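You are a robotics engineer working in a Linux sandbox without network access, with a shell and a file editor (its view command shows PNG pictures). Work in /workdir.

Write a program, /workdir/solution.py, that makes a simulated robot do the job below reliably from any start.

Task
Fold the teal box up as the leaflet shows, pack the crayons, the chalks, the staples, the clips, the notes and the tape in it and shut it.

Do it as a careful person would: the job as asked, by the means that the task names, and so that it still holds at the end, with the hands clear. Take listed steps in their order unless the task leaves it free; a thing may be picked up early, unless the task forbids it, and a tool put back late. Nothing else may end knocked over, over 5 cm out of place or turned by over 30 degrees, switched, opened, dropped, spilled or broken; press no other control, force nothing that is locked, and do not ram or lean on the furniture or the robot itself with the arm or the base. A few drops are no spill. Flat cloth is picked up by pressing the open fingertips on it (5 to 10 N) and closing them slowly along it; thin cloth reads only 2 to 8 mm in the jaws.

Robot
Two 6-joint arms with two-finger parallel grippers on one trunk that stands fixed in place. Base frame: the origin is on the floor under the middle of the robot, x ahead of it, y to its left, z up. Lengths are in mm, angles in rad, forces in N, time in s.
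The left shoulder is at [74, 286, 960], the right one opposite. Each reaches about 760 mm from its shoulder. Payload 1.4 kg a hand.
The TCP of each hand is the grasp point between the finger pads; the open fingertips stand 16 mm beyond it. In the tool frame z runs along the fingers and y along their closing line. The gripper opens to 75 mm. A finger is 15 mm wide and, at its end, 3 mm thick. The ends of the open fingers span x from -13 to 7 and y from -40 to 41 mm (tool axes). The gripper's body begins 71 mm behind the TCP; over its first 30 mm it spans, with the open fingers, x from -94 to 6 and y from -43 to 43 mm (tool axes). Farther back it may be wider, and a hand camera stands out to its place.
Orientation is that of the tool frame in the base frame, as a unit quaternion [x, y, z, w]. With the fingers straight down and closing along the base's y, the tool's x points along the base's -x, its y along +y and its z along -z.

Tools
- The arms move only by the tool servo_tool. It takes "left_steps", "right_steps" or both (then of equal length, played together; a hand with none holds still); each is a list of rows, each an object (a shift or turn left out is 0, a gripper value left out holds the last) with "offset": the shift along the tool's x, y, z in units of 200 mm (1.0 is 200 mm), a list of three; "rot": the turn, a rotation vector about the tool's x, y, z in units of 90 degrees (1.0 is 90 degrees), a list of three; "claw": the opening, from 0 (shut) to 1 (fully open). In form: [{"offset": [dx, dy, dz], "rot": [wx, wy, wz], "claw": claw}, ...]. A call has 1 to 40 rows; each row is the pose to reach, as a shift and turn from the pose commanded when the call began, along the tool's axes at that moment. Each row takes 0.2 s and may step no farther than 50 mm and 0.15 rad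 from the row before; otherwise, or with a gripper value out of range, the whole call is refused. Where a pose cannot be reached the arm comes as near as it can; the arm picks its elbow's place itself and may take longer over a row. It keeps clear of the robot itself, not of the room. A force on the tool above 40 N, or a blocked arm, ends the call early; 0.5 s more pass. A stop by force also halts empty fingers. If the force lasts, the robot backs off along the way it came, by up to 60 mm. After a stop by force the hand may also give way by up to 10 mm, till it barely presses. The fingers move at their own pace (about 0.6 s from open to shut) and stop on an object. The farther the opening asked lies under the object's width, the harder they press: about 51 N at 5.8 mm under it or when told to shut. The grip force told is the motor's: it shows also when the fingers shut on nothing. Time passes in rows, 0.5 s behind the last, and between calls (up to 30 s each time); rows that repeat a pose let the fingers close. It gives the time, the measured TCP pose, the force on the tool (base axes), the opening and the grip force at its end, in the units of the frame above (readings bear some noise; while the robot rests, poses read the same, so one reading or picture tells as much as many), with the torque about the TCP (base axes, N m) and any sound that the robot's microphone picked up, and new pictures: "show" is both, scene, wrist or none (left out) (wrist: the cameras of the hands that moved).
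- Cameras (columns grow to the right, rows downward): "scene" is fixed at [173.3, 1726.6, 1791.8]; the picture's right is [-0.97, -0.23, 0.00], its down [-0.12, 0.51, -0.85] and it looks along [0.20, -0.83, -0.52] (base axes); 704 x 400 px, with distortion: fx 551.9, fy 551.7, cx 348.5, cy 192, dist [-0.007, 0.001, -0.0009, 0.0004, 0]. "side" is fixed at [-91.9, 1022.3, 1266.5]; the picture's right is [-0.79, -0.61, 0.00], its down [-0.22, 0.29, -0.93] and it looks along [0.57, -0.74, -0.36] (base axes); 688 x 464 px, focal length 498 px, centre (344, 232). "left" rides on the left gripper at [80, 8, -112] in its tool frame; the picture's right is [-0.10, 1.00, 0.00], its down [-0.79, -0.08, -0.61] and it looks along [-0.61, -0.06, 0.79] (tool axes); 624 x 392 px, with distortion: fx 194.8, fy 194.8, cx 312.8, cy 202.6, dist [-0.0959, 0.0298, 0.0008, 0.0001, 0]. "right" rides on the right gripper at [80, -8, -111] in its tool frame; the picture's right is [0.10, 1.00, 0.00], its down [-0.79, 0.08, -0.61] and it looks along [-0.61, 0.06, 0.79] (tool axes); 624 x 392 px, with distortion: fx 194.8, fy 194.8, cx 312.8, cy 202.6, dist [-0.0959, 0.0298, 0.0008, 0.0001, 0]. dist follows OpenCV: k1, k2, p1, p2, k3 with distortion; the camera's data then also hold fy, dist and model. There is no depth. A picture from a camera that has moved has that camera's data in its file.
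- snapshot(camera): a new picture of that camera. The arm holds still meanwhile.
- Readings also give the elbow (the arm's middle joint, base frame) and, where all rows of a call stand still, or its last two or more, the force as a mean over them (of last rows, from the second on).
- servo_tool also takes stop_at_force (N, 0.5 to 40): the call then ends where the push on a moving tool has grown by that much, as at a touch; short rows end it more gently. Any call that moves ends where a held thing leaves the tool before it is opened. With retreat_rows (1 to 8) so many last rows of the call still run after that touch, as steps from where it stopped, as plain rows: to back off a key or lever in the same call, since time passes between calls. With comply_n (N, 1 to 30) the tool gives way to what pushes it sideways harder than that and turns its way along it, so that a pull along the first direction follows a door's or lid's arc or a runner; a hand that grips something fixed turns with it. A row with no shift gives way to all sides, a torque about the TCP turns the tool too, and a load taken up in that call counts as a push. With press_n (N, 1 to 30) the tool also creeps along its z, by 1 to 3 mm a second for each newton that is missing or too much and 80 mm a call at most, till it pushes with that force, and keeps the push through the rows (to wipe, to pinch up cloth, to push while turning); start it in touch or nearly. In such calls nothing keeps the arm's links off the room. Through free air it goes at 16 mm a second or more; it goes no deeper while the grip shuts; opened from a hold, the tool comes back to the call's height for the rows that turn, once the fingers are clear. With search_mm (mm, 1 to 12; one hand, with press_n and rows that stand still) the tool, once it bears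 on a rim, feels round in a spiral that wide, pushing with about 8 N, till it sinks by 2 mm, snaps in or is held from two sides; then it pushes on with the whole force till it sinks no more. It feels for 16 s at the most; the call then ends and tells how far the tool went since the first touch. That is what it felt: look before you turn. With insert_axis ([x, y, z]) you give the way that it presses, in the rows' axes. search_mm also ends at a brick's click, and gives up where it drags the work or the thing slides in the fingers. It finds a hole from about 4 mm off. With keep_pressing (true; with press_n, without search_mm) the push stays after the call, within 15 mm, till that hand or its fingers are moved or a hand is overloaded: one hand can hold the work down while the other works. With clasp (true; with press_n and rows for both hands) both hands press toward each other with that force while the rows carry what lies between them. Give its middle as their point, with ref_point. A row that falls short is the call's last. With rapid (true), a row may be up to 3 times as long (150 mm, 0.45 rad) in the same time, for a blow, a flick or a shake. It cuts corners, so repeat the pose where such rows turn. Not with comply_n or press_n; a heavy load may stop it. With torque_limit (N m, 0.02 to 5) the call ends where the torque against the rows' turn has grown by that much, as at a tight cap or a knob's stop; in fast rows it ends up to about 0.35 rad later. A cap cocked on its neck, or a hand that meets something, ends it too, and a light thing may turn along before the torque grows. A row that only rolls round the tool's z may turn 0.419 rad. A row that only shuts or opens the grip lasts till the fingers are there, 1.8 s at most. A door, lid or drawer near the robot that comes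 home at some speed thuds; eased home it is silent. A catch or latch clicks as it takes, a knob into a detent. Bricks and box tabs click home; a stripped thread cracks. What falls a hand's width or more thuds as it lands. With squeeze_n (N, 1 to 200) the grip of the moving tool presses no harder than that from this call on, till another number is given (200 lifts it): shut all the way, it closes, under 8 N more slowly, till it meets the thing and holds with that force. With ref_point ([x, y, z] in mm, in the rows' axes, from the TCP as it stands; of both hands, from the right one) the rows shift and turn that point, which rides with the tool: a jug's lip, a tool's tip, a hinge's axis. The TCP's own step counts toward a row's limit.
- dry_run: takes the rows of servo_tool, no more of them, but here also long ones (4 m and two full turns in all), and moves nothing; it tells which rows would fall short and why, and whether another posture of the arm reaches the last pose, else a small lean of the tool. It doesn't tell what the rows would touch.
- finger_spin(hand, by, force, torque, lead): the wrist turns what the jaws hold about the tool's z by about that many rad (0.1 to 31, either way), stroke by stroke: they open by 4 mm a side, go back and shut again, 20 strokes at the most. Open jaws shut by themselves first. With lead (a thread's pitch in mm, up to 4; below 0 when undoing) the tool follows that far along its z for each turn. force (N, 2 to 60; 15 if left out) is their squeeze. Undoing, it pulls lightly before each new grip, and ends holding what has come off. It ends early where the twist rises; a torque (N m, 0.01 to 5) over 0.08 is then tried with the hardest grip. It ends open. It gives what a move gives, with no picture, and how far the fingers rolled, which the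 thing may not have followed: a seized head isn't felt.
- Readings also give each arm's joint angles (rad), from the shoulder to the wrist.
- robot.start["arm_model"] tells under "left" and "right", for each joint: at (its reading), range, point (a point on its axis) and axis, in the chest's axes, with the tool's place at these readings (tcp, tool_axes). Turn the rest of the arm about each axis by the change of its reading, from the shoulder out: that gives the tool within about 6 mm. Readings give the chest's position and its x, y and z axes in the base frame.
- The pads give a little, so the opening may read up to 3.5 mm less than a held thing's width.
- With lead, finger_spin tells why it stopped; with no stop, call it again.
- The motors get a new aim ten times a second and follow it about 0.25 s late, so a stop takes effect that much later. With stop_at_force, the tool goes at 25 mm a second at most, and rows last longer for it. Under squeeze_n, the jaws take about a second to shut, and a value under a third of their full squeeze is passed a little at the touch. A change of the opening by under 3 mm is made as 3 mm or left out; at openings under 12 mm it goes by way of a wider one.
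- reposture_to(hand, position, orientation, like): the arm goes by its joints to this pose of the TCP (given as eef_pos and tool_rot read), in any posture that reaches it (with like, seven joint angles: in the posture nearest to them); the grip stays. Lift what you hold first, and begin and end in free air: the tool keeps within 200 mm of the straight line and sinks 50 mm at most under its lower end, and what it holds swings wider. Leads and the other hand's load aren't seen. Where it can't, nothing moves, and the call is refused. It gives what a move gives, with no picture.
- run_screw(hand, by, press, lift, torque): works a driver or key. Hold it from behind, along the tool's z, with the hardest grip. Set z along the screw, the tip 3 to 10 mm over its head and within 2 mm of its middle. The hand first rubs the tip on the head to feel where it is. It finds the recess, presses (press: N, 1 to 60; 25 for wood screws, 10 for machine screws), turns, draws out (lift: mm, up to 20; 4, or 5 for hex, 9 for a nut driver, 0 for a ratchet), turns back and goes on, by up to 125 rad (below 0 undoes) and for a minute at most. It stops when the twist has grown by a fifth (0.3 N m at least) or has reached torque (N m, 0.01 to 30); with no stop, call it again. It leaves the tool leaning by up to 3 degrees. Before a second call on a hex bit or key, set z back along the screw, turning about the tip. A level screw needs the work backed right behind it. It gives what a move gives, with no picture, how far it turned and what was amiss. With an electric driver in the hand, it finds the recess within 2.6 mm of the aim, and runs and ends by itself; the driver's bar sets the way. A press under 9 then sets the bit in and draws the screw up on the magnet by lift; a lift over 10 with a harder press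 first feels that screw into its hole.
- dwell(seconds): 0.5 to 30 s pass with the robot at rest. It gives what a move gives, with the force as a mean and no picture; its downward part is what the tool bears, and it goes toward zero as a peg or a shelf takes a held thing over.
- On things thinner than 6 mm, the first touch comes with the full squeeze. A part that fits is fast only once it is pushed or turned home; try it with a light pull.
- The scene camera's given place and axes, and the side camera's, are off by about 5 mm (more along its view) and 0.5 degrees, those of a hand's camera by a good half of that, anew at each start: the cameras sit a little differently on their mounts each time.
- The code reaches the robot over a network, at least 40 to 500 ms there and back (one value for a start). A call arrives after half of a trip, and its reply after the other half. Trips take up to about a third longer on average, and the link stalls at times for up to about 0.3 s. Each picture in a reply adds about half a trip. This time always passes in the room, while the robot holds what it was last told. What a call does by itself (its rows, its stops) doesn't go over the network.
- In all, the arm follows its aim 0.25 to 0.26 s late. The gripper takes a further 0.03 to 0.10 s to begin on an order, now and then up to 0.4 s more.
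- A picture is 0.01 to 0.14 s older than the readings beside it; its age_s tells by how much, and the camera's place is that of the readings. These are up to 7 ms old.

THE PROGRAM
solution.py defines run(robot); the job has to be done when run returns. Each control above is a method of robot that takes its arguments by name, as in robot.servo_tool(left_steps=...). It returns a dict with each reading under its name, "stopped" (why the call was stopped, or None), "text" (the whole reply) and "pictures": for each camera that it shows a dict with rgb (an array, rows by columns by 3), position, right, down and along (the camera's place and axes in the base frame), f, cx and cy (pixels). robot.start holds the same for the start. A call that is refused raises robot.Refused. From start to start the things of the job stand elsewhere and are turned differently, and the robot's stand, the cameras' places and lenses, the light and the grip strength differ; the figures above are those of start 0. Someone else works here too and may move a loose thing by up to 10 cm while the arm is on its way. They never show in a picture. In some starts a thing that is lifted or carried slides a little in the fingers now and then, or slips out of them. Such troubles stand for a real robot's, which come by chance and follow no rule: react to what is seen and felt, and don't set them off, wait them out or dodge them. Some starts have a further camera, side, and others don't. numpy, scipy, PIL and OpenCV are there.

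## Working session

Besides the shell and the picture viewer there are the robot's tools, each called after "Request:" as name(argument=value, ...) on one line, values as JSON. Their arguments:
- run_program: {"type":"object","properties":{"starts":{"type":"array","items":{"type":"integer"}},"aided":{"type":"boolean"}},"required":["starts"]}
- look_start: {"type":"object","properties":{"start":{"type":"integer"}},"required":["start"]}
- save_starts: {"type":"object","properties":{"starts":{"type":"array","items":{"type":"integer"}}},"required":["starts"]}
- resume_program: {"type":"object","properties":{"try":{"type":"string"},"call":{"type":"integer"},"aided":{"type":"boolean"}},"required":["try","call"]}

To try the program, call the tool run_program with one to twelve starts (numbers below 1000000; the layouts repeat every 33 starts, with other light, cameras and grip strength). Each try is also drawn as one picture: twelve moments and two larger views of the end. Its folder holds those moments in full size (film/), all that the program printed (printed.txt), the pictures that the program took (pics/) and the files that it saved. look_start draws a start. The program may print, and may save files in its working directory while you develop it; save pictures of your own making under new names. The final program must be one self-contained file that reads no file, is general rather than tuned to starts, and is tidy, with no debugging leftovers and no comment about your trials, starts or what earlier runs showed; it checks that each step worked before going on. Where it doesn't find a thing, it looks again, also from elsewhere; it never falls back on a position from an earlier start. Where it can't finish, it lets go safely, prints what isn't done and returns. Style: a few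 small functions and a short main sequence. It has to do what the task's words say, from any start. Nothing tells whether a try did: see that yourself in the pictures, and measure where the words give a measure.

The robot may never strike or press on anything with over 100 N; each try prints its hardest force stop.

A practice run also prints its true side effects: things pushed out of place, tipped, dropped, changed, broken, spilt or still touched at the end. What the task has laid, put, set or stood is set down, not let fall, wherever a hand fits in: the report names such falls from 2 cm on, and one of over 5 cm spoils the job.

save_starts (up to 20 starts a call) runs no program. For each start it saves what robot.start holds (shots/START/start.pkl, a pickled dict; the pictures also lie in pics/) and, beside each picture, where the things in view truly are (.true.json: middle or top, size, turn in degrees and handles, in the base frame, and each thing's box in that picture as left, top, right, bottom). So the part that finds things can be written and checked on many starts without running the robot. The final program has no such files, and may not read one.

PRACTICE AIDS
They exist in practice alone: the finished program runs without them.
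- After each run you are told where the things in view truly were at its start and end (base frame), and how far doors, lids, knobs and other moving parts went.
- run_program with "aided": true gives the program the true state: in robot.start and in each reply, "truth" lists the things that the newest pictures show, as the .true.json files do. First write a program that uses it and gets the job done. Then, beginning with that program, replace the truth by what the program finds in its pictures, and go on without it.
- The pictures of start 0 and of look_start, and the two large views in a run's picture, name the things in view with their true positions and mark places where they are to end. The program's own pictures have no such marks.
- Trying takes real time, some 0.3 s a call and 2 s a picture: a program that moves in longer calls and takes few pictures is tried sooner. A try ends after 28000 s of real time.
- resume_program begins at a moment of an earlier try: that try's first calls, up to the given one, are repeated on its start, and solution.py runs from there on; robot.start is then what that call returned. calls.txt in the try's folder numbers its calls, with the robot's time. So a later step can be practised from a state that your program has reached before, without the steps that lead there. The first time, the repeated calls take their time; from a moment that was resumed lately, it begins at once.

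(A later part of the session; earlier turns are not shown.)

```bash
cd /workdir; for d in runs/100_start116 runs/100_start125 $(ls -d runs/09[4-8]_*); do if grep -q "tuck \[" $d/log.txt 2>/dev/null; then echo == $d; grep -E "edge [0-9]|tuck \[|home" $d/log.txt | sed -E 's/ +/ /g' | cut -c1-400 | grep -oE "(edge [0-9]+ dark [0-9.]+|tuck \[[^]]*\] \[[^]]*\]|home)" | sed -E 's/([0-9]\.[0-9])[0-9]+/\1/g' | tr '\n' ';' | cut -c1-700; echo; fi; done | head -80
```

```text
== runs/100_start116
edge 68 dark 0.0;tuck [-2.9 -0.9 -2.1] [67. 49.];tuck [-0.1 -1.6 -5.5] [67. 52.];tuck [ -0.5 -0.5 -11. ] [75. 51.];tuck [ 0.3 0.7 -9.5] [82. 49.];tuck [-1.9 -1.6 -0.5] [85. 51.];edge 74 dark 0.7;home;

== runs/100_start125
edge 74 dark 0.0;edge 70 dark 0.0;tuck [0.8 1.7 0.4] [60. 51.];tuck [6.1 2.2 1.7] [62. 61.];tuck [ 4.4 3.4 -11.8] [67. 59.];tuck [ 4.8 3.8 -12.8] [74. 57.];tuck [ 0. -0.6 -3.5] [80. 56.];edge 64 dark 0.7;home;

== runs/094_start12
tuck [ 0.1 2.4 -2.5] [63. 49.];tuck [1.9 6.7 5.9] [65. 62.];tuck [-2. 7.4 17.8] [72. 59.];tuck [-3.2 -0.8 -1.5] [67. 54.];tuck [ 1.9 2.7 -0.1] [63. 71.];tuck [ 1.2 2.1 -8.1] [58. 70.];tuck [ 1.3 3. -1.3] [62. 68.];tuck [1. 2.3 3.6] [63. 68.];tuck [ 0.1 0.2 -1.5] [72. 65.];home;tuck [ 1.8 3.5 -0.1] [69. 62.];tuck [5.5 5.4 0.4] [71. 63.];tuck [ 6.1 7.5 -2.7] [81. 63.];tuck [5.5 9. 1. ] [85. 60.];tuck [-1.4 0. -1. ] [85. 61.];home;

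== runs/094_start24
tuck [-0.8 2.5 -2.4] [52. 80.];tuck [-0.9 4.3 -6.6] [51. 81.];tuck [-1.7 4.3 -8.6] [54. 81.];tuck [-0.7 5.4 -3.7] [57. 80.];tuck [-1.8 -0.9 -2.1] [59. 78.];home;tuck [-0.4 2.9 -1.2] [49. 82.];tuck [1.5 8.3 1.7] [49. 82.];tuck [-0.6 7.8 -3.5] [54. 84.];tuck [1.4 7.9 0.3] [54. 83.];tuck [-0.8 -0.6 -2.4] [56. 81.];home;

== runs/094_start25
tuck [ 4.4 1.9 -2.4] [64. 55.];tuck [ 3.5 4.2 -4.8] [66. 62.];tuck [ 3.6 5. -10. ] [75. 59.];tuck [ 3.8 6.1 -7.3] [81. 59.];tuck [-1.4 -0.6 -2.9] [85. 57.];home;

== runs/094_start31
tuck [-4. 1.1 -2. ] [62. 61.];tuck [-7.5 2.2 15.5] [54. 69.];tuck [1.4 0.3 3.6] [54. 67.];tuck [-3.6 2.2 -1.8] [64. 64.];tuck [-7.7 -0.7 -7.7] [56. 71.];tuck [-4.9 1. -9.5] [66. 74.];tuck [-4.1 2.7 -7.1] [71. 74.];tuck [ 0.8 -0. -0.5] [72. 73.];home;tuck [-3.6 2.9 -2.6] [53. 85.];tuck [-3.3 7.2 20. ] [50. 88.];tuck [-0.6 1.8 1.8] [49. 83.];tuck [-3.6 2.4 -2.5] [50. 83.];tuck [-7.1 5.9 -2.2] [48. 84.];tuck [-3.6 5.9 -4.9] [55. 81.];tuck [-1.9 7.1 -0.3] [57. 80.];tuck [-1.9 1.1 -1.9] [57. 80.];home;tuck [-2.1 1.4 -3.5] [62. 81.];tuck [-3.1 3.4 3.2] [54. 81.];tuck [-5.7 4.3 -6.6] [59. 82.];tuck [-5. 5.6 -2.8] [64. 81.];tuck [0.1 0.3 0.1] [65. 78.];home;

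== runs/094_start33
tuck [ 1.5 1.6 -3.1] [62. 59.];tuck [ 4.9 4.5 -7.9] [64. 68.];tuck [ 5.4 4.4 -12.1] [70. 67.];tuck [ 5. 4.4 -7.7] [70. 67.];tuck [ 1.6 -1.9 -6.6] [76. 67.];home;tuck [ 0.7 1.2 -4. ] [73. 57.];tuck [6.6 8.8 0.8] [73. 69.];tuck [ 6.8 10.1 -2.6] [83. 71.];tuck [ 8.3 10.2 -0.9] [88. 72.];tuck [-0.2 -1.2 -0.9] [89. 70.];home;tuck [ 1.4 1.5 -2.4] [64. 56.];tuck [ 3.4 -1.4 -10.9] [66. 56.];tuck [ 4.1 1.6 -0.3] [79. 51.];tuck [4.7 2.1 5.9] [80. 52.];tuck [0.2 2.7 3.7] [82. 56.];home;tuck [-1.7 1.5 -3.1] [73. 61.];tuck [-1.4 4.3 -4.4] [74. 71.];tuck [ 4. 7.1 -5.5] [82. 71.];tuck [ 4.4 7.7 -2.4] [86. 71.];tuck [ 3.2 0.4 -0.5] [87. 69.];home;

== runs/094_start50
tuck [-2.1 1.9 -4.3] [62. 74.];tuck [-5.2 5.3 -4.3] [54. 77.];tuck [-4.7 6. -7.7] [62. 82.];tuck [-4.9 6.8 -4.3] [67. 84.];tuck [ 1.2 0.7 -0.7] [68. 83.];home;tuck [-3.3 3.6 -4.5] [51. 61.];tuck [-11.4 9.1 -9.4] [52. 75.];tuck [-13.4 13.9 -13.8] [55. 78.];tuck [-13.2 14.1 -9.5] [57. 77.];tuck [0. 0.3 0.2] [73. 53.];home;

== runs/094_start63
tuck [ 1.4 1.2 -2.8] [57. 81.];tuck [ 1.2 -0.2 -10. ] [50. 84.];tuck [ 2.3 0.1 -13.4] [56. 86.];tuck [ 3.8 1.6 -9.7] [60. 88.];tuck [-2.3 -1. -0.8] [62. 86.];home;tuck [ 0.7 1.6 -2.2] [52. 55.];tuck [ 3.1 1.4 -5.6] [56. 61.];tuck [ 2.6 1.3 -9.8] [66. 56.];tuck [ 3. 2.5 -8.1] [72. 53.];tuck [-3.4 -0.7 -1.4] [83. 51.];home;

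== runs/094_start7
tuck [ 0.9 -0.5 -2.7] [62. 58.];tuck [ 4.8 -3.9 -7.3] [63. 60.];tuck [ 6.4 -3.3 6.1] [66. 58.];tuck [ 5.4 -4.1 9.7] [72. 53.];tuck [1.3 2.6 4.9] [85. 53.];home;

== runs/095_start31
edge 70 dark 0.0;tuck [-3.5 -0.1 -1.4] [71. 46.];tuck [-6.3 0.8 -6.4] [72. 52.];tuck [ -1.9 0.9 -10.2] [79. 49.];tuck [-1.4 2.8 -8.3] [83. 49.];tuck [0.3 1.2 1. ] [92. 49.];edge 67 dark 0.7;home;

== runs/096_start10
edge 73 dark 0.0;edge 69 dark 0.0;tuck [-2.8 1.1 -1. ] [65. 46.];tuck [-2.5 4.3 -3.5] [65. 52.];tuck [-2. 3.8 -7. ] [74. 49.];tuck [-2. 4.9 -7.5] [80. 49.];tuck [-1.9 0.1 -1.9] [88. 48.];edge 74 dark 0.6;home;

== runs/096_start11
edge 72 dark 0.0;edge 68 dark 0.0;tuck [-4.6 1.4 -2.2] [62. 50.];tuck [-6.6 4.9 -5.2] [63. 60.];tuck [-0.2 5.6 -9. ] [69. 59.];tuck [-0.5 5.6 -6.4] [75. 58.];tuck [3.6 0.2 0. ] [85. 55.];edge 51 dark 0.8;home;

== runs/096_start13
edge 73 dark 0.0;edge 68 dark 0.0;tuck [ 1.2 -0.3 -1.1] [60. 53.];tuck [ 3.8 1.1 -6.1] [60. 65.];tuck [ 4.5 2.3 -6.3] [64. 63.];tuck [ 4.7 3.4 -3.7] [66. 61.];tuck [ 3.4 -2.1 -7.9] [68. 63.];edge 81 dark 0.2;edge 58 dark 0.1;edge 65 dark 0.0;tuck [1. 1.6 0. ] [60. 56.];tuck [ 4. -0.1 -3.7] [60. 61.];tuck [ 4.2 1.7 -6.2] [70. 58.];tuck [ 4.5 2.8 -4. ] [74. 60.];tuck [-2.2 -0.1 -2. ] [78. 58.];edge 73 dark 0.7;home;

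== runs/096_start14
edge 72 dark 0.0;edge 69 dark 0.0;tuck [ 0.9 0.8 -0.3] [63. 45.];tuck [ 2.8 3. -2.6] [65. 55.];tuck [ 4.1 3.9 -5.4] [70. 54.];tuck [ 3.8 5. -5.2] [75. 52.];tuck [-2.2 -1.4 -1.4] [88. 50.];edge 67 dark 0.8;home;

== runs/096_start18
edge 74 dark 0.1;edge 68 dark 0.0;tuck [-3.8 0.4 -1.2] [58. 48.];tuck [-5.7 3.4 -4.8] [58. 62.];tuck [-1.9 4.2 -6.2] [66. 58.];tuck [-1.8 3.7 -6.6] [73. 56.];tuck [ 0.6 0.6 -0.6] [81. 52.];edge 67 dark 0.8;home;

== runs/096_start19
edge 72 dark 0.0;edge 70 dark 0.0;tuck [-2.9 0.1 -1.2] [63. 44.];tuck [ 3.7 2.2 -4.7] [65. 48.];tuck [ 2.9 1.7 -7.4] [70. 48.];tuck [ 2.8 2.8 -4.5] [76. 47.];tuck [-2.2 0.1 -1.3] [83. 46.];edge 73 dark 0.7;home;

== runs/096_start21
edge 69 dark 0.0;tuck [-3.9 0.2 -1.2] [68. 49.];tuck [-8.1 3.1 -6.9] [68. 54.];tuck [ -4.5 3.4 -12. ] [76. 52.];tuck [ -3.2 3.7 -10. ] [81. 53.];tuck [ 0.2 -0.8 -1.5] [89. 53.];edge 59 dark 0.7;home;

== runs/096_start59
edge 72 dark 0.0;edge 68 dark 0.0;tuck [-2.2 4.6 0.5] [62. 50.];tuck [ -5.2 7.4 -12.7] [63. 60.];tuck [-1.6 -0.9 -5.4] [64. 59.];edge 67 dark 0.1;tuck [-3. 5. 1.7] [61. 56.];tuck [-1.7 6.9 -4.2] [62. 60.];tuck [ -7.9 7.8 -17.8] [69. 58.];tuck [ -6. 7.9 -14.4] [70. 57.];tuck [ -5.2 -5.9 -16.1] [74. 64.];edge 79 dark 0.3;edge 55 dark 0.2;edge 59 dark 0.1;edge 67 dark 0.0;tuck [-3.1 5.4 -0.2] [68. 55.];tuck [-4.7 10.1 0.3] [71. 62.];tuck [-7.7 13.6 -5.9] [81. 60.];tuck [-5.6 14.5 -2.7] [82. 60.];tuck [-0.7 -1. -2.8] [83. 59.];edge 51 dark 0.2;edge 78 dark 0.5;edge 72 dark 0.0;edge 70 dark 0.0;tuck [-2.2 5.2 0.5] [66. 54.];tuck [0.9 6.7 6.6] [67. 60.];tuck [ 1.3 8.1 12.8] [71. 56.];tuck [-1.3 0.

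== runs/096_start6
edge 63 dark 0.0;edge 65 dark 0.0;tuck [ 0.7 0.4 -0. ] [66. 54.];tuck [ 3.6 0.6 -4.9] [66. 56.];tuck [ 3.3 0.9 -8.5] [78. 53.];tuck [ 4.2 2.2 -5.2] [83. 53.];tuck [-0.3 -0.4 -1.7] [87. 54.];edge 49 dark 0.7;home;

== runs/096_start96
edge 76 dark 0.4;edge 72 dark 0.0;edge 67 dark 0.0;tuck [-0.3 2.2 -0.1] [55. 50.];tuck [5. 4.2 0.7] [57. 62.];tuck [ 7.3 5.4 -5. ] [65. 59.];tuck [ 7.2 5.8 -4.7] [71. 57.];tuck [-2.4 -0.6 -0.1] [80. 55.];edge 67 dark 0.8;home;
```

```bash
cd /workdir; export OMP_NUM_THREADS=1 OPENBLAS_NUM_THREADS=1; cp -r src src_101; cp final.py solution.py; cp final.py final_101.py; diff final_099.py final_101.py; grep -nE "trace|mark\(|open\(|pickle|truth" solution.py; python3 -c "import solution; print('ok')"
```

```text
514c514
<         self.gap, self.most_give, self.margin = JAWS, 92, 40
---
>         self.gap, self.most_give, self.margin, self.droop = JAWS, 92, 40, 0
785a786,789
>     def rim_of(self, name, wanted=True):
>         """Points on the rims of a panel and of all that hang on it, or else of all the others."""
>         return self.rim()[np.isin(RIM_PANEL, borne_by([name])) == wanted][::4]
> 
876c880
<             name = NAMES[job.misfit[1:].argmax() + 1]
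---
>             name = max(NAMES[1:], key=lambda name: job.misfit[borne_by([name])].sum())
1131c1135
<                    for limit, points in ((job.edge, ways.footing), (PLATFORM_FRONT + 15, ways.swept)))
---
>                    for limit, points in ((job.edge, ways.footing), (PLATFORM_FRONT + 30, ways.swept)))
1506,1509d1509
< def lid_corners(job, changes={}):
<     return apply(job.panel('lid', changes), [(x, y, 0) for x in (-102, 102) for y in (119, 270)])
< 
< 
1524c1524
<     return Ways(grips, poses, penalties, footing, down=5, swept=lid_corners(job, {'back wall': 0}))
---
>     return Ways(grips, poses, penalties, footing, down=5, swept=job.rim_of(wall, False))
1539c1539
<     work_on(job, wall, wanted, step, 4)
---
>     work_on(job, wall, wanted, step, 6)
1954c1954
<                 walls=job.raised(FLAP, {'back wall': 90, 'lid': 55})[::2], swept=lid_corners(job))
---
>                 walls=job.raised(FLAP, {'back wall': 90, 'lid': 55})[::2], swept=job.rim_of('lid'))
2004c2004,2007
<     """Bend the tuck in with the other hand's upper fingertip and lower it behind the front wall; tells whether it gave."""
---
>     """Bend the tuck in with the other hand's upper fingertip and lower it behind the front wall; tells whether it went.
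> 
>     The fingertip must not sink under the tuck's edge, so it aims higher by as much as it is felt to droop.
>     """
2010c2013
<     pusher, felt = job.other(arm), felt_lid(job, arm)[0]
---
>     pusher, felt, lift = job.other(arm), felt_lid(job, arm)[0], job.other(arm).droop
2013,2019c2016,2025
<     back, up = both([((y - 56) / 2, z - 2.5, 6, 1.5, 53), (-56, z - 5, 10, 2, 53)], felt, 5.5, 1.5)
<     if back > -9 and -8 < up < 9:
<         back, up = both([(-58, 60, 11, 3)], felt + 76 - lid, 8, 8)
<         if back > -9 and up < 9:
<             both([(-60, 56, 9, 1)], felt + 81 - lid, 7, 11)
<             both([(-63, 57, 3), (-82, 62)], felt + 83 - lid, 4, 10)
<             return True
---
>     back, up = both([((y - 56) / 2, z + (lift - 5) / 2, 6, 1.5, 53), (-56, z + lift - 5, 10, 2, 53)], felt, 5.5, 1.5)
>     pusher.droop = np.clip(-up - 5, -4, 14)
>     if back > -9 and -12 < up + lift < 9:
>         lift = max(pusher.droop, 0)
>         back, up = both([(-58, 63 + lift, 11, 3)], felt + 76 - lid, 8, 10)
>         for down in (12, 16, 20) if back > -9 and up < 9 else ():
>             both([(-60, 57 + lift, 9, 1)], felt + 81 - lid, 7, down)
>             if felt_lid(job, arm)[0] > felt + 79 - lid:
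>                 both([(-63, 57 + lift, 3), (-82, 62 + lift)], felt + 83 - lid, 4, 10)
>                 return True
ok
```

Request:
run_program(starts=[133,135,136,139,140,144,147,149,152,158,160,161], aided=false)

```text
start 133: the program ran to its end; ended at 1993 s after 825 calls; force stops 2, the hardest at 42 N; side effects: none; picture: runs/101_start133/film.png
truly, at the start (base frame, mm): teal box middle [431.0, 255.0, 741.0], turned -61.0 degrees; crayons middle [422.0, -102.0, 761.0], turned 99.0 degrees; teal box inside top [432.0, 256.0, 743.0], turned -61.0 degrees; chalks middle [406.0, 7.0, 761.0], turned 99.0 degrees; staples middle [509.0, -88.0, 760.0], turned 99.0 degrees; clips middle [493.0, 20.0, 761.0], turned 99.0 degrees; notes middle [596.0, -75.0, 761.0], turned 99.0 degrees; tape middle [580.0, 34.0, 761.0], turned 99.0 degrees; teal box inner wall middle [302.0, 183.0, 741.0], turned to 0.0 degrees (shut 90.0, open 0.0); teal box wall top middle [324.0, 195.0, 741.0], turned to -0.0 degrees (shut 90.0, open 0.0); teal box front wall middle [347.0, 208.0, 741.0], turned to -0.0 degrees (shut 90.0, open 0.0); teal box right front ear middle [408.0, 94.0, 741.0], turned to -0.0 degrees (shut 90.0, open 0.0); teal box left front ear middle [281.0, 319.0, 741.0], turned to -0.0 degrees (shut 90.0, open 0.0); teal box right side middle [494.0, 143.0, 741.0], turned to 0.0 degrees (shut 90.0, open 0.0); teal box left side middle [367.0, 368.0, 741.0], turned to 0.0 degrees (shut 90.0, open 0.0); teal box back wall middle [515.0, 303.0, 741.0], turned to -0.0 degrees (shut 90.0, open 0.0)
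truly, at the end (base frame, mm): teal box middle [307.0, 191.0, 741.0], turned -3.0 degrees; crayons middle [247.0, 204.0, 752.0], turned 86.0 degrees; teal box inside top [308.0, 193.0, 743.0], turned -3.0 degrees; chalks middle [246.0, 201.0, 770.0], turned -93.0 degrees; staples middle [306.0, 206.0, 769.0], turned 87.0 degrees; clips middle [304.0, 203.0, 752.0], turned 87.0 degrees; notes middle [363.0, 199.0, 770.0], turned 177.0 degrees; tape middle [363.0, 192.0, 752.0], turned 37.0 degrees; teal box left back ear middle [231.0, 265.0, 764.0], turned to 92.5 degrees (shut 90.0, open 0.0); teal box back wall middle [312.0, 266.0, 764.0], turned to 87.4 degrees (shut 90.0, open 0.0); teal box left lid wing middle [210.0, 200.0, 771.0], turned to 103.1 degrees (shut 90.0, open 0.0); teal box left side middle [201.0, 197.0, 764.0], turned to 90.6 degrees (shut 90.0, open 0.0); teal box lid middle [308.0, 198.0, 787.0], turned to 91.8 degrees (shut 90.0, open 0.0); yellow t-shirt middle [402.0, -696.0, 766.0], its own corners (two of the hem, then the upper outer ends) [[420.0, -704.0, 741.0], [386.0, -645.0, 741.0], [364.0, -609.0, 745.0], [468.0, -769.0, 741.0]], the middle of its top edge [402.0, -581.0, 741.0], 24% lying open; teal box right back ear middle [392.0, 256.0, 764.0], turned to 92.9 degrees (shut 90.0, open 0.0); teal box right lid wing middle [406.0, 189.0, 771.0], turned to 103.1 degrees (shut 90.0, open 0.0)
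truly, parts that move: teal box inner wall turns from 90 (shut) to 0 (open) degrees: 0 at the start, -6.3 to 109.7 on the way, 92.2 at the end; teal box wall top turns from 90 (shut) to 0 (open) degrees: -0 at the start, -0 to 98.8 on the way, 86.9 at the end; teal box front wall turns from 90 (shut) to 0 (open) degrees: -0 at the start, -0 to 90.8 on the way, 89.4 at the end; teal box right front ear turns from 90 (shut) to 0 (open) degrees: -0 at the start, -72 to 166.1 on the way, 89.6 at the end; teal box left front ear turns from 90 (shut) to 0 (open) degrees: -0 at the start, -78.8 to 172 on the way, 89.6 at the end; teal box right side turns from 90 (shut) to 0 (open) degrees: 0 at the start, 0 to 160.5 on the way, 90.8 at the end; teal box left side turns from 90 (shut) to 0 (open) degrees: 0 at the start, 0 to 163 on the way, 90.6 at the end; teal box back wall turns from 90 (shut) to 0 (open) degrees: -0 at the start, -1.2 to 91.1 on the way, 87.4 at the end
The box is folded, packed and shut.

start 135: the program ran to its end; ended at 1143 s after 547 calls; force stops 1, the hardest at 40 N; side effects: none; picture: runs/101_start135/film.png
truly, at the start (base frame, mm): teal box middle [466.0, 228.0, 741.0], turned -100.0 degrees; crayons middle [652.0, -267.0, 761.0], turned -166.0 degrees; teal box inside top [467.0, 228.0, 743.0], turned -100.0 degrees; chalks middle [546.0, -294.0, 761.0], turned -166.0 degrees; staples middle [631.0, -182.0, 760.0], turned -166.0 degrees; clips middle [524.0, -209.0, 761.0], turned -166.0 degrees; notes middle [609.0, -97.0, 761.0], turned -166.0 degrees; tape middle [502.0, -124.0, 761.0], turned -166.0 degrees; teal box right front ear middle [345.0, 119.0, 741.0], turned to -0.0 degrees (shut 90.0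, open 0.0); teal box right side middle [442.0, 101.0, 741.0], turned to 0.0 degrees (shut 90.0, open 0.0); teal box wall top middle [345.0, 250.0, 741.0], turned to -0.0 degrees (shut 90.0, open 0.0); teal box inner wall middle [320.0, 255.0, 741.0], turned to -0.0 degrees (shut 90.0, open 0.0); teal box front wall middle [370.0, 246.0, 741.0], turned to -0.0 degrees (shut 90.0, open 0.0); teal box right back ear middle [537.0, 84.0, 741.0], turned to 0.0 degrees (shut 90.0, open 0.0); yellow t-shirt middle [452.0, -796.0, 766.0], its own corners (two of the hem, then the upper outer ends) [[470.0, -804.0, 741.0], [436.0, -745.0, 741.0], [414.0, -709.0, 745.0], [518.0, -869.0, 741.0]], the middle of its top edge [452.0, -681.0, 741.0], 24% lying open; teal box back wall middle [561.0, 211.0, 741.0], turned to -0.0 degrees (shut 90.0, open 0.0)
truly, at the end (base frame, mm): teal box middle [417.0, 223.0, 741.0], turned 56.0 degrees; crayons middle [652.0, -267.0, 761.0], turned -166.0 degrees; teal box inside top [415.0, 223.0, 743.0], turned 56.0 degrees; chalks middle [546.0, -294.0, 761.0], turned -166.0 degrees; staples middle [631.0, -182.0, 760.0], turned -166.0 degrees; clips middle [524.0, -209.0, 761.0], turned -166.0 degrees; notes middle [609.0, -97.0, 761.0], turned -166.0 degrees; tape middle [502.0, -124.0, 761.0], turned -166.0 degrees; teal box lid flap middle [189.0, 377.0, 741.0], turned to 0.0 degrees (shut 90.0, open 0.0); teal box right lid wing middle [325.0, 428.0, 742.0], turned to 0.3 degrees (shut 90.0, open 0.0); teal box lid middle [261.0, 328.0, 742.0], turned to -0.0 degrees (shut 90.0, open 0.0); teal box right back ear middle [393.0, 343.0, 763.0], turned to 49.6 degrees (shut 90.0, open 0.0); teal box back wall middle [336.0, 277.0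, 742.0], turned to 0.0 degrees (shut 90.0, open 0.0); teal box left lid wing middle [192.0, 231.0, 742.0], turned to 0.4 degrees (shut 90.0, open 0.0); teal box left back ear middle [314.0, 195.0, 764.0], turned to 91.9 degrees (shut 90.0, open 0.0); teal box right side middle [476.0, 310.0, 764.0], turned to 91.7 degrees (shut 90.0, open 0.0)
truly, parts that move: teal box right front ear turns from 90 (shut) to 0 (open) degrees: -0 at the start, -78.8 to 172 on the way, 89.6 at the end; teal box right side turns from 90 (shut) to 0 (open) degrees: 0 at the start, 0 to 162.8 on the way, 91.7 at the end; teal box wall top turns from 90 (shut) to 0 (open) degrees: -0 at the start, -0 to 96.4 on the way, 88.3 at the end; teal box inner wall turns from 90 (shut) to 0 (open) degrees: -0 at the start, -0 to 110.3 on the way, 90.8 at the end; teal box front wall turns from 90 (shut) to 0 (open) degrees: -0 at the start, -0 to 91.4 on the way, 89.4 at the end; teal box right back ear turns from 90 (shut) to 0 (open) degrees: 0 at the start, -78.8 to 168.9 on the way, 49.6 at the end; teal box back wall turns from 90 (shut) to 0 (open) degrees: -0 at the start, -1.1 to 1.3 on the way, 0 at the end; teal box left side turns from 90 (shut) to 0 (open) degrees: 0 at the start, 0 to 162.8 on the way, 90.8 at the end
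Given up, as the right back ear would not fold. Not done: folding the back and the flaps of the lid; packing; shutting the lid.

start 136: the program ran to its end; ended at 2214 s after 857 calls; force stops 1, the hardest at 40 N; side effects: none; picture: runs/101_start136/film.png
truly, at the start (base frame, mm): teal box middle [342.0, 160.0, 741.0], turned 15.0 degrees; crayons middle [503.0, -194.0, 761.0], turned -133.0 degrees; teal box inside top [341.0, 162.0, 743.0], turned 15.0 degrees; chalks middle [428.0, -274.0, 761.0], turned -133.0 degrees; staples middle [439.0, -134.0, 760.0], turned -133.0 degrees; clips middle [364.0, -214.0, 761.0], turned -133.0 degrees; notes middle [375.0, -74.0, 761.0], turned -133.0 degrees; tape middle [300.0, -154.0, 761.0], turned -133.0 degrees; teal box front wall middle [366.0, 67.0, 741.0], turned to -0.0 degrees (shut 90.0, open 0.0); teal box wall top middle [373.0, 42.0, 741.0], turned to -0.0 degrees (shut 90.0, open 0.0); teal box left side middle [217.0, 128.0, 741.0], turned to 0.0 degrees (shut 90.0, open 0.0); order board middle [401.0, -174.0, 746.0], turned -133.0 degrees; teal box left front ear middle [242.0, 32.0, 741.0], turned to -0.0 degrees (shut 90.0, open 0.0); teal box inner wall middle [379.0, 17.0, 741.0], turned to -0.0 degrees (shut 90.0, open 0.0); teal box back wall middle [317.0, 254.0, 741.0], turned to -0.0 degrees (shut 90.0, open 0.0); teal box left back ear middle [193.0, 221.0, 741.0], turned to 0.0 degrees (shut 90.0, open 0.0)
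truly, at the end (base frame, mm): teal box middle [357.0, 117.0, 741.0], turned 4.0 degrees; crayons middle [295.0, 127.0, 752.0], turned -85.0 degrees; teal box inside top [357.0, 119.0, 743.0], turned 4.0 degrees; chalks middle [295.0, 124.0, 770.0], turned -85.0 degrees; staples middle [354.0, 127.0, 769.0], turned -85.0 degrees; clips middle [355.0, 129.0, 752.0], turned -85.0 degrees; notes middle [416.0, 130.0, 752.0], turned -84.0 degrees; tape middle [417.0, 128.0, 770.0], turned -128.0 degrees; yellow t-shirt middle [352.0, -746.0, 766.0], its own corners (two of the hem, then the upper outer ends) [[370.0, -754.0, 741.0], [336.0, -695.0, 741.0], [314.0, -659.0, 745.0], [418.0, -819.0, 741.0]], the middle of its top edge [352.0, -631.0, 741.0], 24% lying open; teal box left back ear middle [271.0, 179.0, 763.0], turned to 95.0 degrees (shut 90.0, open 0.0); teal box back wall middle [351.0, 192.0, 764.0], turned to 87.9 degrees (shut 90.0, open 0.0); order board middle [402.0, -174.0, 746.0], turned -133.0 degrees; teal box right back ear middle [432.0, 192.0, 764.0], turned to 94.6 degrees (shut 90.0, open 0.0); teal box left lid wing middle [258.0, 114.0, 768.0], turned to 102.5 degrees (shut 90.0, open 0.0); teal box lid middle [356.0, 124.0, 784.0], turned to 93.9 degrees (shut 90.0, open 0.0); teal box left side middle [251.0, 109.0, 764.0], turned to 91.1 degrees (shut 90.0, open 0.0)
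truly, parts that move: teal box front wall turns from 90 (shut) to 0 (open) degrees: -0 at the start, -0 to 91.4 on the way, 89.4 at the end; teal box wall top turns from 90 (shut) to 0 (open) degrees: -0 at the start, -0.1 to 88.1 on the way, 83.8 at the end; teal box left side turns from 90 (shut) to 0 (open) degrees: 0 at the start, 0 to 162.5 on the way, 91.1 at the end; teal box left front ear turns from 90 (shut) to 0 (open) degrees: -0 at the start, -78.8 to 172 on the way, 89.6 at the end; teal box inner wall turns from 90 (shut) to 0 (open) degrees: -0 at the start, -0 to 110 on the way, 95.2 at the end; teal box back wall turns from 90 (shut) to 0 (open) degrees: -0 at the start, -1.1 to 91.1 on the way, 87.9 at the end; teal box left back ear turns from 90 (shut) to 0 (open) degrees: 0 at the start, -78.8 to 164 on the way, 95 at the end; teal box right side turns from 90 (shut) to 0 (open) degrees: 0 at the start, -0.1 to 162.7 on the way, 90.5 at the end
The box is folded, packed and shut.

start 139: the program ran to its end; ended at 1750 s after 799 calls; force stops 0; side effects: none; picture: runs/101_start139/film.png
truly, at the start (base frame, mm): teal box middle [316.0, 218.0, 741.0], turned -113.0 degrees; crayons middle [362.0, -30.0, 761.0], turned -19.0 degrees; teal box inside top [317.0, 217.0, 743.0], turned -113.0 degrees; chalks middle [466.0, -65.0, 761.0], turned -19.0 degrees; staples middle [334.0, -113.0, 760.0], turned -19.0 degrees; clips middle [438.0, -149.0, 761.0], turned -19.0 degrees; notes middle [306.0, -197.0, 761.0], turned -19.0 degrees; tape middle [410.0, -232.0, 761.0], turned -19.0 degrees; teal box right side middle [264.0, 100.0, 741.0], turned to 0.0 degrees (shut 90.0, open 0.0); order board middle [386.0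, -131.0, 746.0], turned -19.0 degrees; teal box right back ear middle [353.0, 62.0, 741.0], turned to 0.0 degrees (shut 90.0, open 0.0); teal box back wall middle [404.0, 180.0, 741.0], turned to -0.0 degrees (shut 90.0, open 0.0); teal box right front ear middle [173.0, 139.0, 741.0], turned to -0.0 degrees (shut 90.0, open 0.0); teal box front wall middle [227.0, 257.0, 741.0], turned to -0.0 degrees (shut 90.0, open 0.0); teal box right lid wing middle [444.0, 33.0, 741.0], turned to 0.0 degrees (shut 90.0, open 0.0); teal box wall top middle [203.0, 267.0, 741.0], turned to -0.0 degrees (shut 90.0, open 0.0)
truly, at the end (base frame, mm): teal box middle [332.0, 157.0, 741.0], turned -7.0 degrees; crayons middle [271.0, 175.0, 752.0], turned -96.0 degrees; teal box inside top [333.0, 159.0, 743.0], turned -7.0 degrees; chalks middle [270.0, 179.0, 770.0], turned -96.0 degrees; staples middle [330.0, 169.0, 769.0], turned -96.0 degrees; clips middle [332.0, 166.0, 752.0], turned 84.0 degrees; notes middle [391.0, 166.0, 752.0], turned -9.0 degrees; tape middle [390.0, 165.0, 770.0], turned 91.0 degrees; teal box left back ear middle [260.0, 236.0, 764.0], turned to 91.9 degrees (shut 90.0, open 0.0); teal box back wall middle [341.0, 232.0, 764.0], turned to 87.3 degrees (shut 90.0, open 0.0); teal box left lid wing middle [235.0, 172.0, 771.0], turned to 103.1 degrees (shut 90.0, open 0.0); teal box left side middle [227.0, 169.0, 764.0], turned to 90.1 degrees (shut 90.0, open 0.0); yellow t-shirt middle [302.0, -796.0, 766.0], its own corners (two of the hem, then the upper outer ends) [[320.0, -804.0, 741.0], [286.0, -745.0, 741.0], [264.0, -709.0, 745.0], [368.0, -869.0, 741.0]], the middle of its top edge [302.0, -681.0, 741.0], 24% lying open; teal box lid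 middle [333.0, 164.0, 788.0], turned to 91.4 degrees (shut 90.0, open 0.0); teal box right back ear middle [421.0, 217.0, 764.0], turned to 92.6 degrees (shut 90.0, open 0.0); order board middle [386.0, -131.0, 746.0], turned -19.0 degrees
truly, parts that move: teal box right side turns from 90 (shut) to 0 (open) degrees: 0 at the start, 0 to 157.6 on the way, 90.8 at the end; teal box right back ear turns from 90 (shut) to 0 (open) degrees: 0 at the start, -63.7 to 166.9 on the way, 92.6 at the end; teal box back wall turns from 90 (shut) to 0 (open) degrees: -0 at the start, -1.1 to 90.8 on the way, 87.3 at the end; teal box right front ear turns from 90 (shut) to 0 (open) degrees: -0 at the start, -63.2 to 172 on the way, 89.6 at the end; teal box front wall turns from 90 (shut) to 0 (open) degrees: -0 at the start, -0 to 91.4 on the way, 89.4 at the end; teal box right lid wing turns from 90 (shut) to 0 (open) degrees: 0 at the start, 0 to 171.7 on the way, 102.8 at the end; teal box wall top turns from 90 (shut) to 0 (open) degrees: -0 at the start, -0 to 87.6 on the way, 85.2 at the end; teal box left back ear turns from 90 (shut) to 0 (open) degrees: 0 at the start, -78.9 to 162.2 on the way, 91.9 at the end
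The box is folded, packed and shut.

start 140: the program ran to its end; ended at 2020 s after 927 calls; force stops 0; side effects: none; picture: runs/101_start140/film.png
truly, at the start (base frame, mm): teal box middle [283.0, 97.0, 741.0], turned -91.0 degrees; crayons middle [351.0, -266.0, 761.0], turned 90.0 degrees; teal box inside top [284.0, 97.0, 743.0], turned -91.0 degrees; chalks middle [351.0, -156.0, 761.0], turned 90.0 degrees; staples middle [439.0, -266.0, 760.0], turned 90.0 degrees; clips middle [439.0, -156.0, 761.0], turned 90.0 degrees; notes middle [527.0, -265.0, 761.0], turned 90.0 degrees; tape middle [527.0, -155.0, 761.0], turned 90.0 degrees; teal box right side middle [281.0, -32.0, 741.0], turned to 0.0 degrees (shut 90.0, open 0.0); teal box front wall middle [186.0, 99.0, 741.0], turned to -0.0 degrees (shut 90.0, open 0.0); teal box back wall middle [379.0, 96.0, 741.0], turned to -0.0 degrees (shut 90.0, open 0.0); teal box wall top middle [160.0, 99.0, 741.0], turned to -0.0 degrees (shut 90.0, open 0.0); teal box right front ear middle [182.0, -30.0, 741.0], turned to -0.0 degrees (shut 90.0, open 0.0); teal box right back ear middle [377.0, -33.0, 741.0], turned to 0.0 degrees (shut 90.0, open 0.0); teal box inner wall middle [135.0, 99.0, 741.0], turned to -0.0 degrees (shut 90.0, open 0.0); teal box left side middle [284.0, 227.0, 741.0], turned to 0.0 degrees (shut 90.0, open 0.0)
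truly, at the end (base frame, mm): teal box middle [349.0, 34.0, 741.0], turned 0.0 degrees; crayons middle [288.0, 43.0, 752.0], turned 89.0 degrees; teal box inside top [349.0, 36.0, 743.0], turned 0.0 degrees; chalks middle [289.0, 43.0, 770.0], turned 90.0 degrees; staples middle [345.0, 45.0, 769.0], turned 89.0 degrees; clips middle [347.0, 42.0, 752.0], turned 89.0 degrees; notes middle [408.0, 44.0, 752.0], turned 180.0 degrees; tape middle [407.0, 46.0, 770.0], turned -140.0 degrees; order board middle [439.0, -211.0, 746.0], turned 90.0 degrees; leaflet middle [635.0, 459.0, 873.0], turned -83.0 degrees; teal box left back ear middle [268.0, 104.0, 764.0], turned to 92.8 degrees (shut 90.0, open 0.0); teal box back wall middle [349.0, 109.0, 764.0], turned to 87.5 degrees (shut 90.0, open 0.0)
truly, parts that move: teal box right side turns from 90 (shut) to 0 (open) degrees: 0 at the start, 0 to 160.6 on the way, 90.5 at the end; teal box front wall turns from 90 (shut) to 0 (open) degrees: -0 at the start, -0 to 91 on the way, 89.3 at the end; teal box back wall turns from 90 (shut) to 0 (open) degrees: -0 at the start, -0.9 to 90.8 on the way, 87.5 at the end; teal box wall top turns from 90 (shut) to 0 (open) degrees: -0 at the start, -0 to 98.3 on the way, 88.2 at the end; teal box right front ear turns from 90 (shut) to 0 (open) degrees: -0 at the start, -72.5 to 171.9 on the way, 89.6 at the end; teal box right back ear turns from 90 (shut) to 0 (open) degrees: 0 at the start, -73 to 166.4 on the way, 96 at the end; teal box inner wall turns from 90 (shut) to 0 (open) degrees: -0 at the start, -3.2 to 109.7 on the way, 90.9 at the end; teal box left side turns from 90 (shut) to 0 (open) degrees: 0 at the start, 0 to 161.9 on the way, 90.3 at the end
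The box is folded, packed and shut.

start 144: the program ran to its end; ended at 1852 s after 786 calls; force stops 0; side effects: none; picture: runs/101_start144/film.png
truly, at the start (base frame, mm): teal box middle [486.0, 277.0, 741.0], turned -84.0 degrees; crayons middle [380.0, -12.0, 761.0], turned -2.0 degrees; teal box inside top [488.0, 277.0, 743.0], turned -84.0 degrees; chalks middle [490.0, -17.0, 761.0], turned -2.0 degrees; staples middle [376.0, -100.0, 760.0], turned -2.0 degrees; clips middle [486.0, -104.0, 761.0], turned -2.0 degrees; notes middle [372.0, -188.0, 761.0], turned -2.0 degrees; tape middle [482.0, -192.0, 761.0], turned -2.0 degrees; teal box right front ear middle [401.0, 138.0, 741.0], turned to -0.0 degrees (shut 90.0, open 0.0); teal box inner wall middle [339.0, 261.0, 741.0], turned to 0.0 degrees (shut 90.0, open 0.0); teal box wall top middle [364.0, 264.0, 741.0], turned to -0.0 degrees (shut 90.0, open 0.0); teal box front wall middle [390.0, 267.0, 741.0], turned to -0.0 degrees (shut 90.0, open 0.0); teal box right side middle [500.0, 149.0, 741.0], turned to 0.0 degrees (shut 90.0, open 0.0); order board middle [431.0, -102.0, 746.0], turned -2.0 degrees; teal box left front ear middle [373.0, 395.0, 741.0], turned to -0.0 degrees (shut 90.0, open 0.0); teal box right back ear middle [595.0, 160.0, 741.0], turned to 0.0 degrees (shut 90.0, open 0.0)
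truly, at the end (base frame, mm): teal box middle [330.0, 133.0, 741.0], turned 5.0 degrees; crayons middle [267.0, 137.0, 752.0], turned -85.0 degrees; chalks middle [268.0, 142.0, 770.0], turned -85.0 degrees; staples middle [328.0, 149.0, 769.0], turned -85.0 degrees; clips middle [325.0, 149.0, 752.0], turned -84.0 degrees; notes middle [387.0, 149.0, 752.0], turned 6.0 degrees; tape middle [386.0, 150.0, 770.0], turned 36.0 degrees; teal box left back ear middle [244.0, 195.0, 763.0], turned to 93.4 degrees (shut 90.0, open 0.0); yellow t-shirt middle [402.0, -696.0, 766.0], its own corners (two of the hem, then the upper outer ends) [[420.0, -704.0, 741.0], [386.0, -645.0, 741.0], [364.0, -609.0, 745.0], [468.0, -769.0, 741.0]], the middle of its top edge [402.0, -581.0, 741.0], 24% lying open; teal box back wall middle [324.0, 208.0, 764.0], turned to 87.6 degrees (shut 90.0, open 0.0); teal box right back ear middle [405.0, 208.0, 763.0], turned to 93.6 degrees (shut 90.0, open 0.0); teal box lid middle [329.0, 140.0, 785.0], turned to 93.3 degrees (shut 90.0, open 0.0); teal box left lid wing middle [232.0, 129.0, 769.0], turned to 103.1 degrees (shut 90.0, open 0.0); teal box left side middle [224.0, 124.0, 764.0], turned to 91.0 degrees (shut 90.0, open 0.0)
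truly, parts that move: teal box right front ear turns from 90 (shut) to 0 (open) degrees: -0 at the start, -78.1 to 170.9 on the way, 89.6 at the end; teal box inner wall turns from 90 (shut) to 0 (open) degrees: 0 at the start, 0 to 110.8 on the way, 94.4 at the end; teal box wall top turns from 90 (shut) to 0 (open) degrees: -0 at the start, -0 to 98.4 on the way, 84.6 at the end; teal box front wall turns from 90 (shut) to 0 (open) degrees: -0 at the start, -0.1 to 91.4 on the way, 89.4 at the end; teal box right side turns from 90 (shut) to 0 (open) degrees: 0 at the start, 0 to 162.3 on the way, 91.2 at the end; teal box left front ear turns from 90 (shut) to 0 (open) degrees: -0 at the start, -78.8 to 168.8 on the way, 89.6 at the end; teal box right back ear turns from 90 (shut) to 0 (open) degrees: 0 at the start, -78.6 to 169.1 on the way, 93.6 at the end; teal box back wall turns from 90 (shut) to 0 (open) degrees: -0 at the start, -1.2 to 91.1 on the way, 87.6 at the end
The box is folded, packed and shut.

start 147: the program ran to its end; ended at 1903 s after 739 calls; force stops 0; side effects: none; picture: runs/101_start147/film.png
truly, at the start (base frame, mm): teal box middle [409.0, 184.0, 741.0], turned -99.0 degrees; crayons middle [448.0, -168.0, 761.0], turned 40.0 degrees; teal box inside top [410.0, 183.0, 743.0], turned -99.0 degrees; chalks middle [532.0, -97.0, 761.0], turned 40.0 degrees; staples middle [504.0, -235.0, 760.0], turned 40.0 degrees; clips middle [589.0, -165.0, 761.0], turned 40.0 degrees; notes middle [561.0, -303.0, 761.0], turned 40.0 degrees; tape middle [645.0, -232.0, 761.0], turned 40.0 degrees; teal box right front ear middle [290.0, 73.0, 741.0], turned to -0.0 degrees (shut 90.0, open 0.0); teal box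 right side middle [387.0, 56.0, 741.0], turned to 0.0 degrees (shut 90.0, open 0.0); teal box front wall middle [313.0, 200.0, 741.0], turned to -0.0 degrees (shut 90.0, open 0.0); teal box wall top middle [288.0, 204.0, 741.0], turned to -0.0 degrees (shut 90.0, open 0.0); teal box inner wall middle [263.0, 208.0, 741.0], turned to -0.0 degrees (shut 90.0, open 0.0); teal box right back ear middle [482.0, 41.0, 741.0], turned to 0.0 degrees (shut 90.0, open 0.0); teal box back wall middle [504.0, 168.0, 741.0], turned to -0.0 degrees (shut 90.0, open 0.0); teal box left front ear middle [332.0, 327.0, 741.0], turned to -0.0 degrees (shut 90.0, open 0.0)
truly, at the end (base frame, mm): teal box middle [371.0, 31.0, 741.0], turned -10.0 degrees; crayons middle [314.0, 48.0, 752.0], turned 81.0 degrees; teal box inside top [371.0, 32.0, 743.0], turned -10.0 degrees; chalks middle [312.0, 47.0, 770.0], turned 81.0 degrees; staples middle [371.0, 40.0, 769.0], turned 81.0 degrees; clips middle [371.0, 42.0, 752.0], turned 81.0 degrees; notes middle [429.0, 32.0, 752.0], turned 171.0 degrees; tape middle [432.0, 34.0, 770.0], turned 90.0 degrees; teal box left back ear middle [303.0, 112.0, 764.0], turned to 94.0 degrees (shut 90.0, open 0.0)
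truly, parts that move: teal box right front ear turns from 90 (shut) to 0 (open) degrees: -0 at the start, -54.9 to 172 on the way, 89.6 at the end; teal box right side turns from 90 (shut) to 0 (open) degrees: 0 at the start, 0 to 154.7 on the way, 90.5 at the end; teal box front wall turns from 90 (shut) to 0 (open) degrees: -0 at the start, -0 to 91.4 on the way, 89.4 at the end; teal box wall top turns from 90 (shut) to 0 (open) degrees: -0 at the start, -0 to 97.5 on the way, 86 at the end; teal box inner wall turns from 90 (shut) to 0 (open) degrees: -0 at the start, -0 to 104.1 on the way, 93.1 at the end; teal box right back ear turns from 90 (shut) to 0 (open) degrees: 0 at the start, -55.4 to 169.3 on the way, 94 at the end; teal box back wall turns from 90 (shut) to 0 (open) degrees: -0 at the start, -1.1 to 91 on the way, 87.7 at the end; teal box left front ear turns from 90 (shut) to 0 (open) degrees: -0 at the start, -67.1 to 166.7 on the way, 89.6 at the end
The box is folded, packed and shut.

start 149: the program ran to its end; ended at 2406 s after 961 calls; force stops 0; side effects: none; picture: runs/101_start149/film.png
truly, at the start (base frame, mm): teal box middle [360.0, 129.0, 741.0], turned -118.0 degrees; crayons middle [571.0, -156.0, 761.0], turned -84.0 degrees; teal box inside top [362.0, 128.0, 743.0], turned -118.0 degrees; chalks middle [583.0, -265.0, 761.0], turned -84.0 degrees; staples middle [483.0, -166.0, 760.0], turned -84.0 degrees; clips middle [495.0, -275.0, 761.0], turned -84.0 degrees; notes middle [396.0, -175.0, 761.0], turned -84.0 degrees; tape middle [408.0, -284.0, 761.0], turned -84.0 degrees; teal box right side middle [299.0, 15.0, 741.0], turned to 0.0 degrees (shut 90.0, open 0.0); teal box right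 front ear middle [212.0, 62.0, 741.0], turned to -0.0 degrees (shut 90.0, open 0.0); teal box front wall middle [275.0, 175.0, 741.0], turned to -0.0 degrees (shut 90.0, open 0.0); teal box right back ear middle [384.0, -30.0, 741.0], turned to 0.0 degrees (shut 90.0, open 0.0); teal box wall top middle [252.0, 187.0, 741.0], turned to -0.0 degrees (shut 90.0, open 0.0); teal box inner wall middle [230.0, 199.0, 741.0], turned to -0.0 degrees (shut 90.0, open 0.0); teal box back wall middle [446.0, 84.0, 741.0], turned to -0.0 degrees (shut 90.0, open 0.0); order board middle [489.0, -220.0, 746.0], turned -84.0 degrees
truly, at the end (base frame, mm): teal box middle [321.0, 51.0, 741.0], turned -2.0 degrees; crayons middle [263.0, 65.0, 770.0], turned -91.0 degrees; teal box inside top [321.0, 53.0, 743.0], turned -2.0 degrees; chalks middle [260.0, 58.0, 752.0], turned 87.0 degrees; staples middle [321.0, 58.0, 769.0], turned -92.0 degrees; clips middle [320.0, 60.0, 752.0], turned -92.0 degrees; notes middle [382.0, 61.0, 752.0], turned -92.0 degrees; tape middle [380.0, 64.0, 770.0], turned -16.0 degrees; teal box left back ear middle [243.0, 123.0, 763.0], turned to 93.1 degrees (shut 90.0, open 0.0); teal box back wall middle [324.0, 126.0, 764.0], turned to 87.7 degrees (shut 90.0, open 0.0); yellow t-shirt middle [352.0, -846.0, 766.0], its own corners (two of the hem, then the upper outer ends) [[370.0, -854.0, 741.0], [336.0, -795.0, 741.0], [314.0, -759.0, 745.0], [418.0, -919.0, 741.0]], the middle of its top edge [352.0, -731.0, 741.0], 24% lying open
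truly, parts that move: teal box right side turns from 90 (shut) to 0 (open) degrees: 0 at the start, 0 to 162.4 on the way, 90.3 at the end; teal box right front ear turns from 90 (shut) to 0 (open) degrees: -0 at the start, -78.6 to 171.5 on the way, 89.6 at the end; teal box front wall turns from 90 (shut) to 0 (open) degrees: -0 at the start, -0 to 90.7 on the way, 89.4 at the end; teal box right back ear turns from 90 (shut) to 0 (open) degrees: 0 at the start, -78.8 to 172 on the way, 100.7 at the end; teal box wall top turns from 90 (shut) to 0 (open) degrees: -0 at the start, -0.1 to 98 on the way, 89.3 at the end; teal box inner wall turns from 90 (shut) to 0 (open) degrees: -0 at the start, -3 to 107.8 on the way, 89.8 at the end; teal box back wall turns from 90 (shut) to 0 (open) degrees: -0 at the start, -1.1 to 91 on the way, 87.7 at the end; teal box left side turns from 90 (shut) to 0 (open) degrees: 0 at the start, 0 to 159.5 on the way, 91.3 at the end
The box is folded, packed and shut.

start 152: the program ran to its end; ended at 1856 s after 809 calls; force stops 1, the hardest at 40 N; side effects: none; picture: runs/101_start152/film.png
truly, at the start (base frame, mm): teal box middle [439.0, 63.0, 741.0], turned -103.0 degrees; crayons middle [378.0, -304.0, 761.0], turned 70.0 degrees; teal box inside top [441.0, 62.0, 743.0], turned -103.0 degrees; chalks middle [416.0, -201.0, 761.0], turned 70.0 degrees; staples middle [461.0, -334.0, 760.0], turned 70.0 degrees; clips middle [499.0, -231.0, 761.0], turned 70.0 degrees; notes middle [543.0, -365.0, 761.0], turned 70.0 degrees; tape middle [581.0, -262.0, 761.0], turned 70.0 degrees; teal box inner wall middle [295.0, 95.0, 741.0], turned to 0.0 degrees (shut 90.0, open 0.0); teal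 box wall top middle [320.0, 90.0, 741.0], turned to -0.0 degrees (shut 90.0, open 0.0); teal box front wall middle [345.0, 84.0, 741.0], turned to -0.0 degrees (shut 90.0, open 0.0); teal box right front ear middle [314.0, -41.0, 741.0], turned to -0.0 degrees (shut 90.0, open 0.0); order board middle [480.0, -283.0, 746.0], turned 70.0 degrees; teal box right side middle [411.0, -63.0, 741.0], turned to 0.0 degrees (shut 90.0, open 0.0); teal box left front ear middle [371.0, 210.0, 741.0], turned to -0.0 degrees (shut 90.0, open 0.0); teal box left side middle [468.0, 189.0, 741.0], turned to 0.0 degrees (shut 90.0, open 0.0)
truly, at the end (base frame, mm): teal box middle [342.0, 23.0, 741.0], turned -12.0 degrees; crayons middle [283.0, 42.0, 752.0], turned 78.0 degrees; teal box inside top [342.0, 25.0, 743.0], turned -12.0 degrees; chalks middle [283.0, 43.0, 770.0], turned 77.0 degrees; staples middle [340.0, 27.0, 769.0], turned 77.0 degrees; clips middle [343.0, 29.0, 752.0], turned 77.0 degrees; notes middle [401.0, 19.0, 752.0], turned 77.0 degrees; tape middle [403.0, 28.0, 770.0], turned 143.0 degrees; order board middle [480.0, -283.0, 746.0], turned 70.0 degrees; teal box left back ear middle [278.0, 108.0, 763.0], turned to 92.6 degrees (shut 90.0, open 0.0)
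truly, parts that move: teal box inner wall turns from 90 (shut) to 0 (open) degrees: 0 at the start, 0 to 110.7 on the way, 97.6 at the end; teal box wall top turns from 90 (shut) to 0 (open) degrees: -0 at the start, -0 to 87.3 on the way, 81.4 at the end; teal box front wall turns from 90 (shut) to 0 (open) degrees: -0 at the start, -0 to 91.4 on the way, 89.4 at the end; teal box right front ear turns from 90 (shut) to 0 (open) degrees: -0 at the start, -78.2 to 172 on the way, 89.6 at the end; teal box right side turns from 90 (shut) to 0 (open) degrees: 0 at the start, 0 to 162.3 on the way, 91.2 at the end; teal box left front ear turns from 90 (shut) to 0 (open) degrees: -0 at the start, -78.8 to 172 on the way, 89.6 at the end; teal box left side turns from 90 (shut) to 0 (open) degrees: 0 at the start, 0 to 162.7 on the way, 90.9 at the end; teal box back wall turns from 90 (shut) to 0 (open) degrees: -0 at the start, -1.1 to 90.9 on the way, 87.4 at the end
The box is folded, packed and shut.

start 158: the program ran to its end; ended at 1872 s after 796 calls; force stops 0; side effects: none; picture: runs/101_start158/film.png
truly, at the start (base frame, mm): teal box middle [360.0, 302.0, 741.0], turned -96.0 degrees; crayons middle [345.0, 12.0, 761.0], turned -7.0 degrees; teal box inside top [362.0, 302.0, 743.0], turned -96.0 degrees; chalks middle [454.0, -2.0, 761.0], turned -7.0 degrees; staples middle [334.0, -76.0, 760.0], turned -7.0 degrees; clips middle [443.0, -89.0, 761.0], turned -7.0 degrees; notes middle [323.0, -163.0, 761.0], turned -7.0 degrees; tape middle [432.0, -177.0, 761.0], turned -7.0 degrees; teal box right side middle [348.0, 173.0, 741.0], turned to 0.0 degrees (shut 90.0, open 0.0); teal box right back ear middle [443.0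, 164.0, 741.0], turned to 0.0 degrees (shut 90.0, open 0.0); teal box right front ear middle [249.0, 183.0, 741.0], turned to -0.0 degrees (shut 90.0, open 0.0); order board middle [388.0, -82.0, 746.0], turned -7.0 degrees; teal box back wall middle [456.0, 293.0, 741.0], turned to -0.0 degrees (shut 90.0, open 0.0); teal box front wall middle [264.0, 311.0, 741.0], turned to -0.0 degrees (shut 90.0, open 0.0); teal box right lid wing middle [539.0, 165.0, 741.0], turned to 0.0 degrees (shut 90.0, open 0.0); teal box wall top middle [238.0, 314.0, 741.0], turned to -0.0 degrees (shut 90.0, open 0.0)
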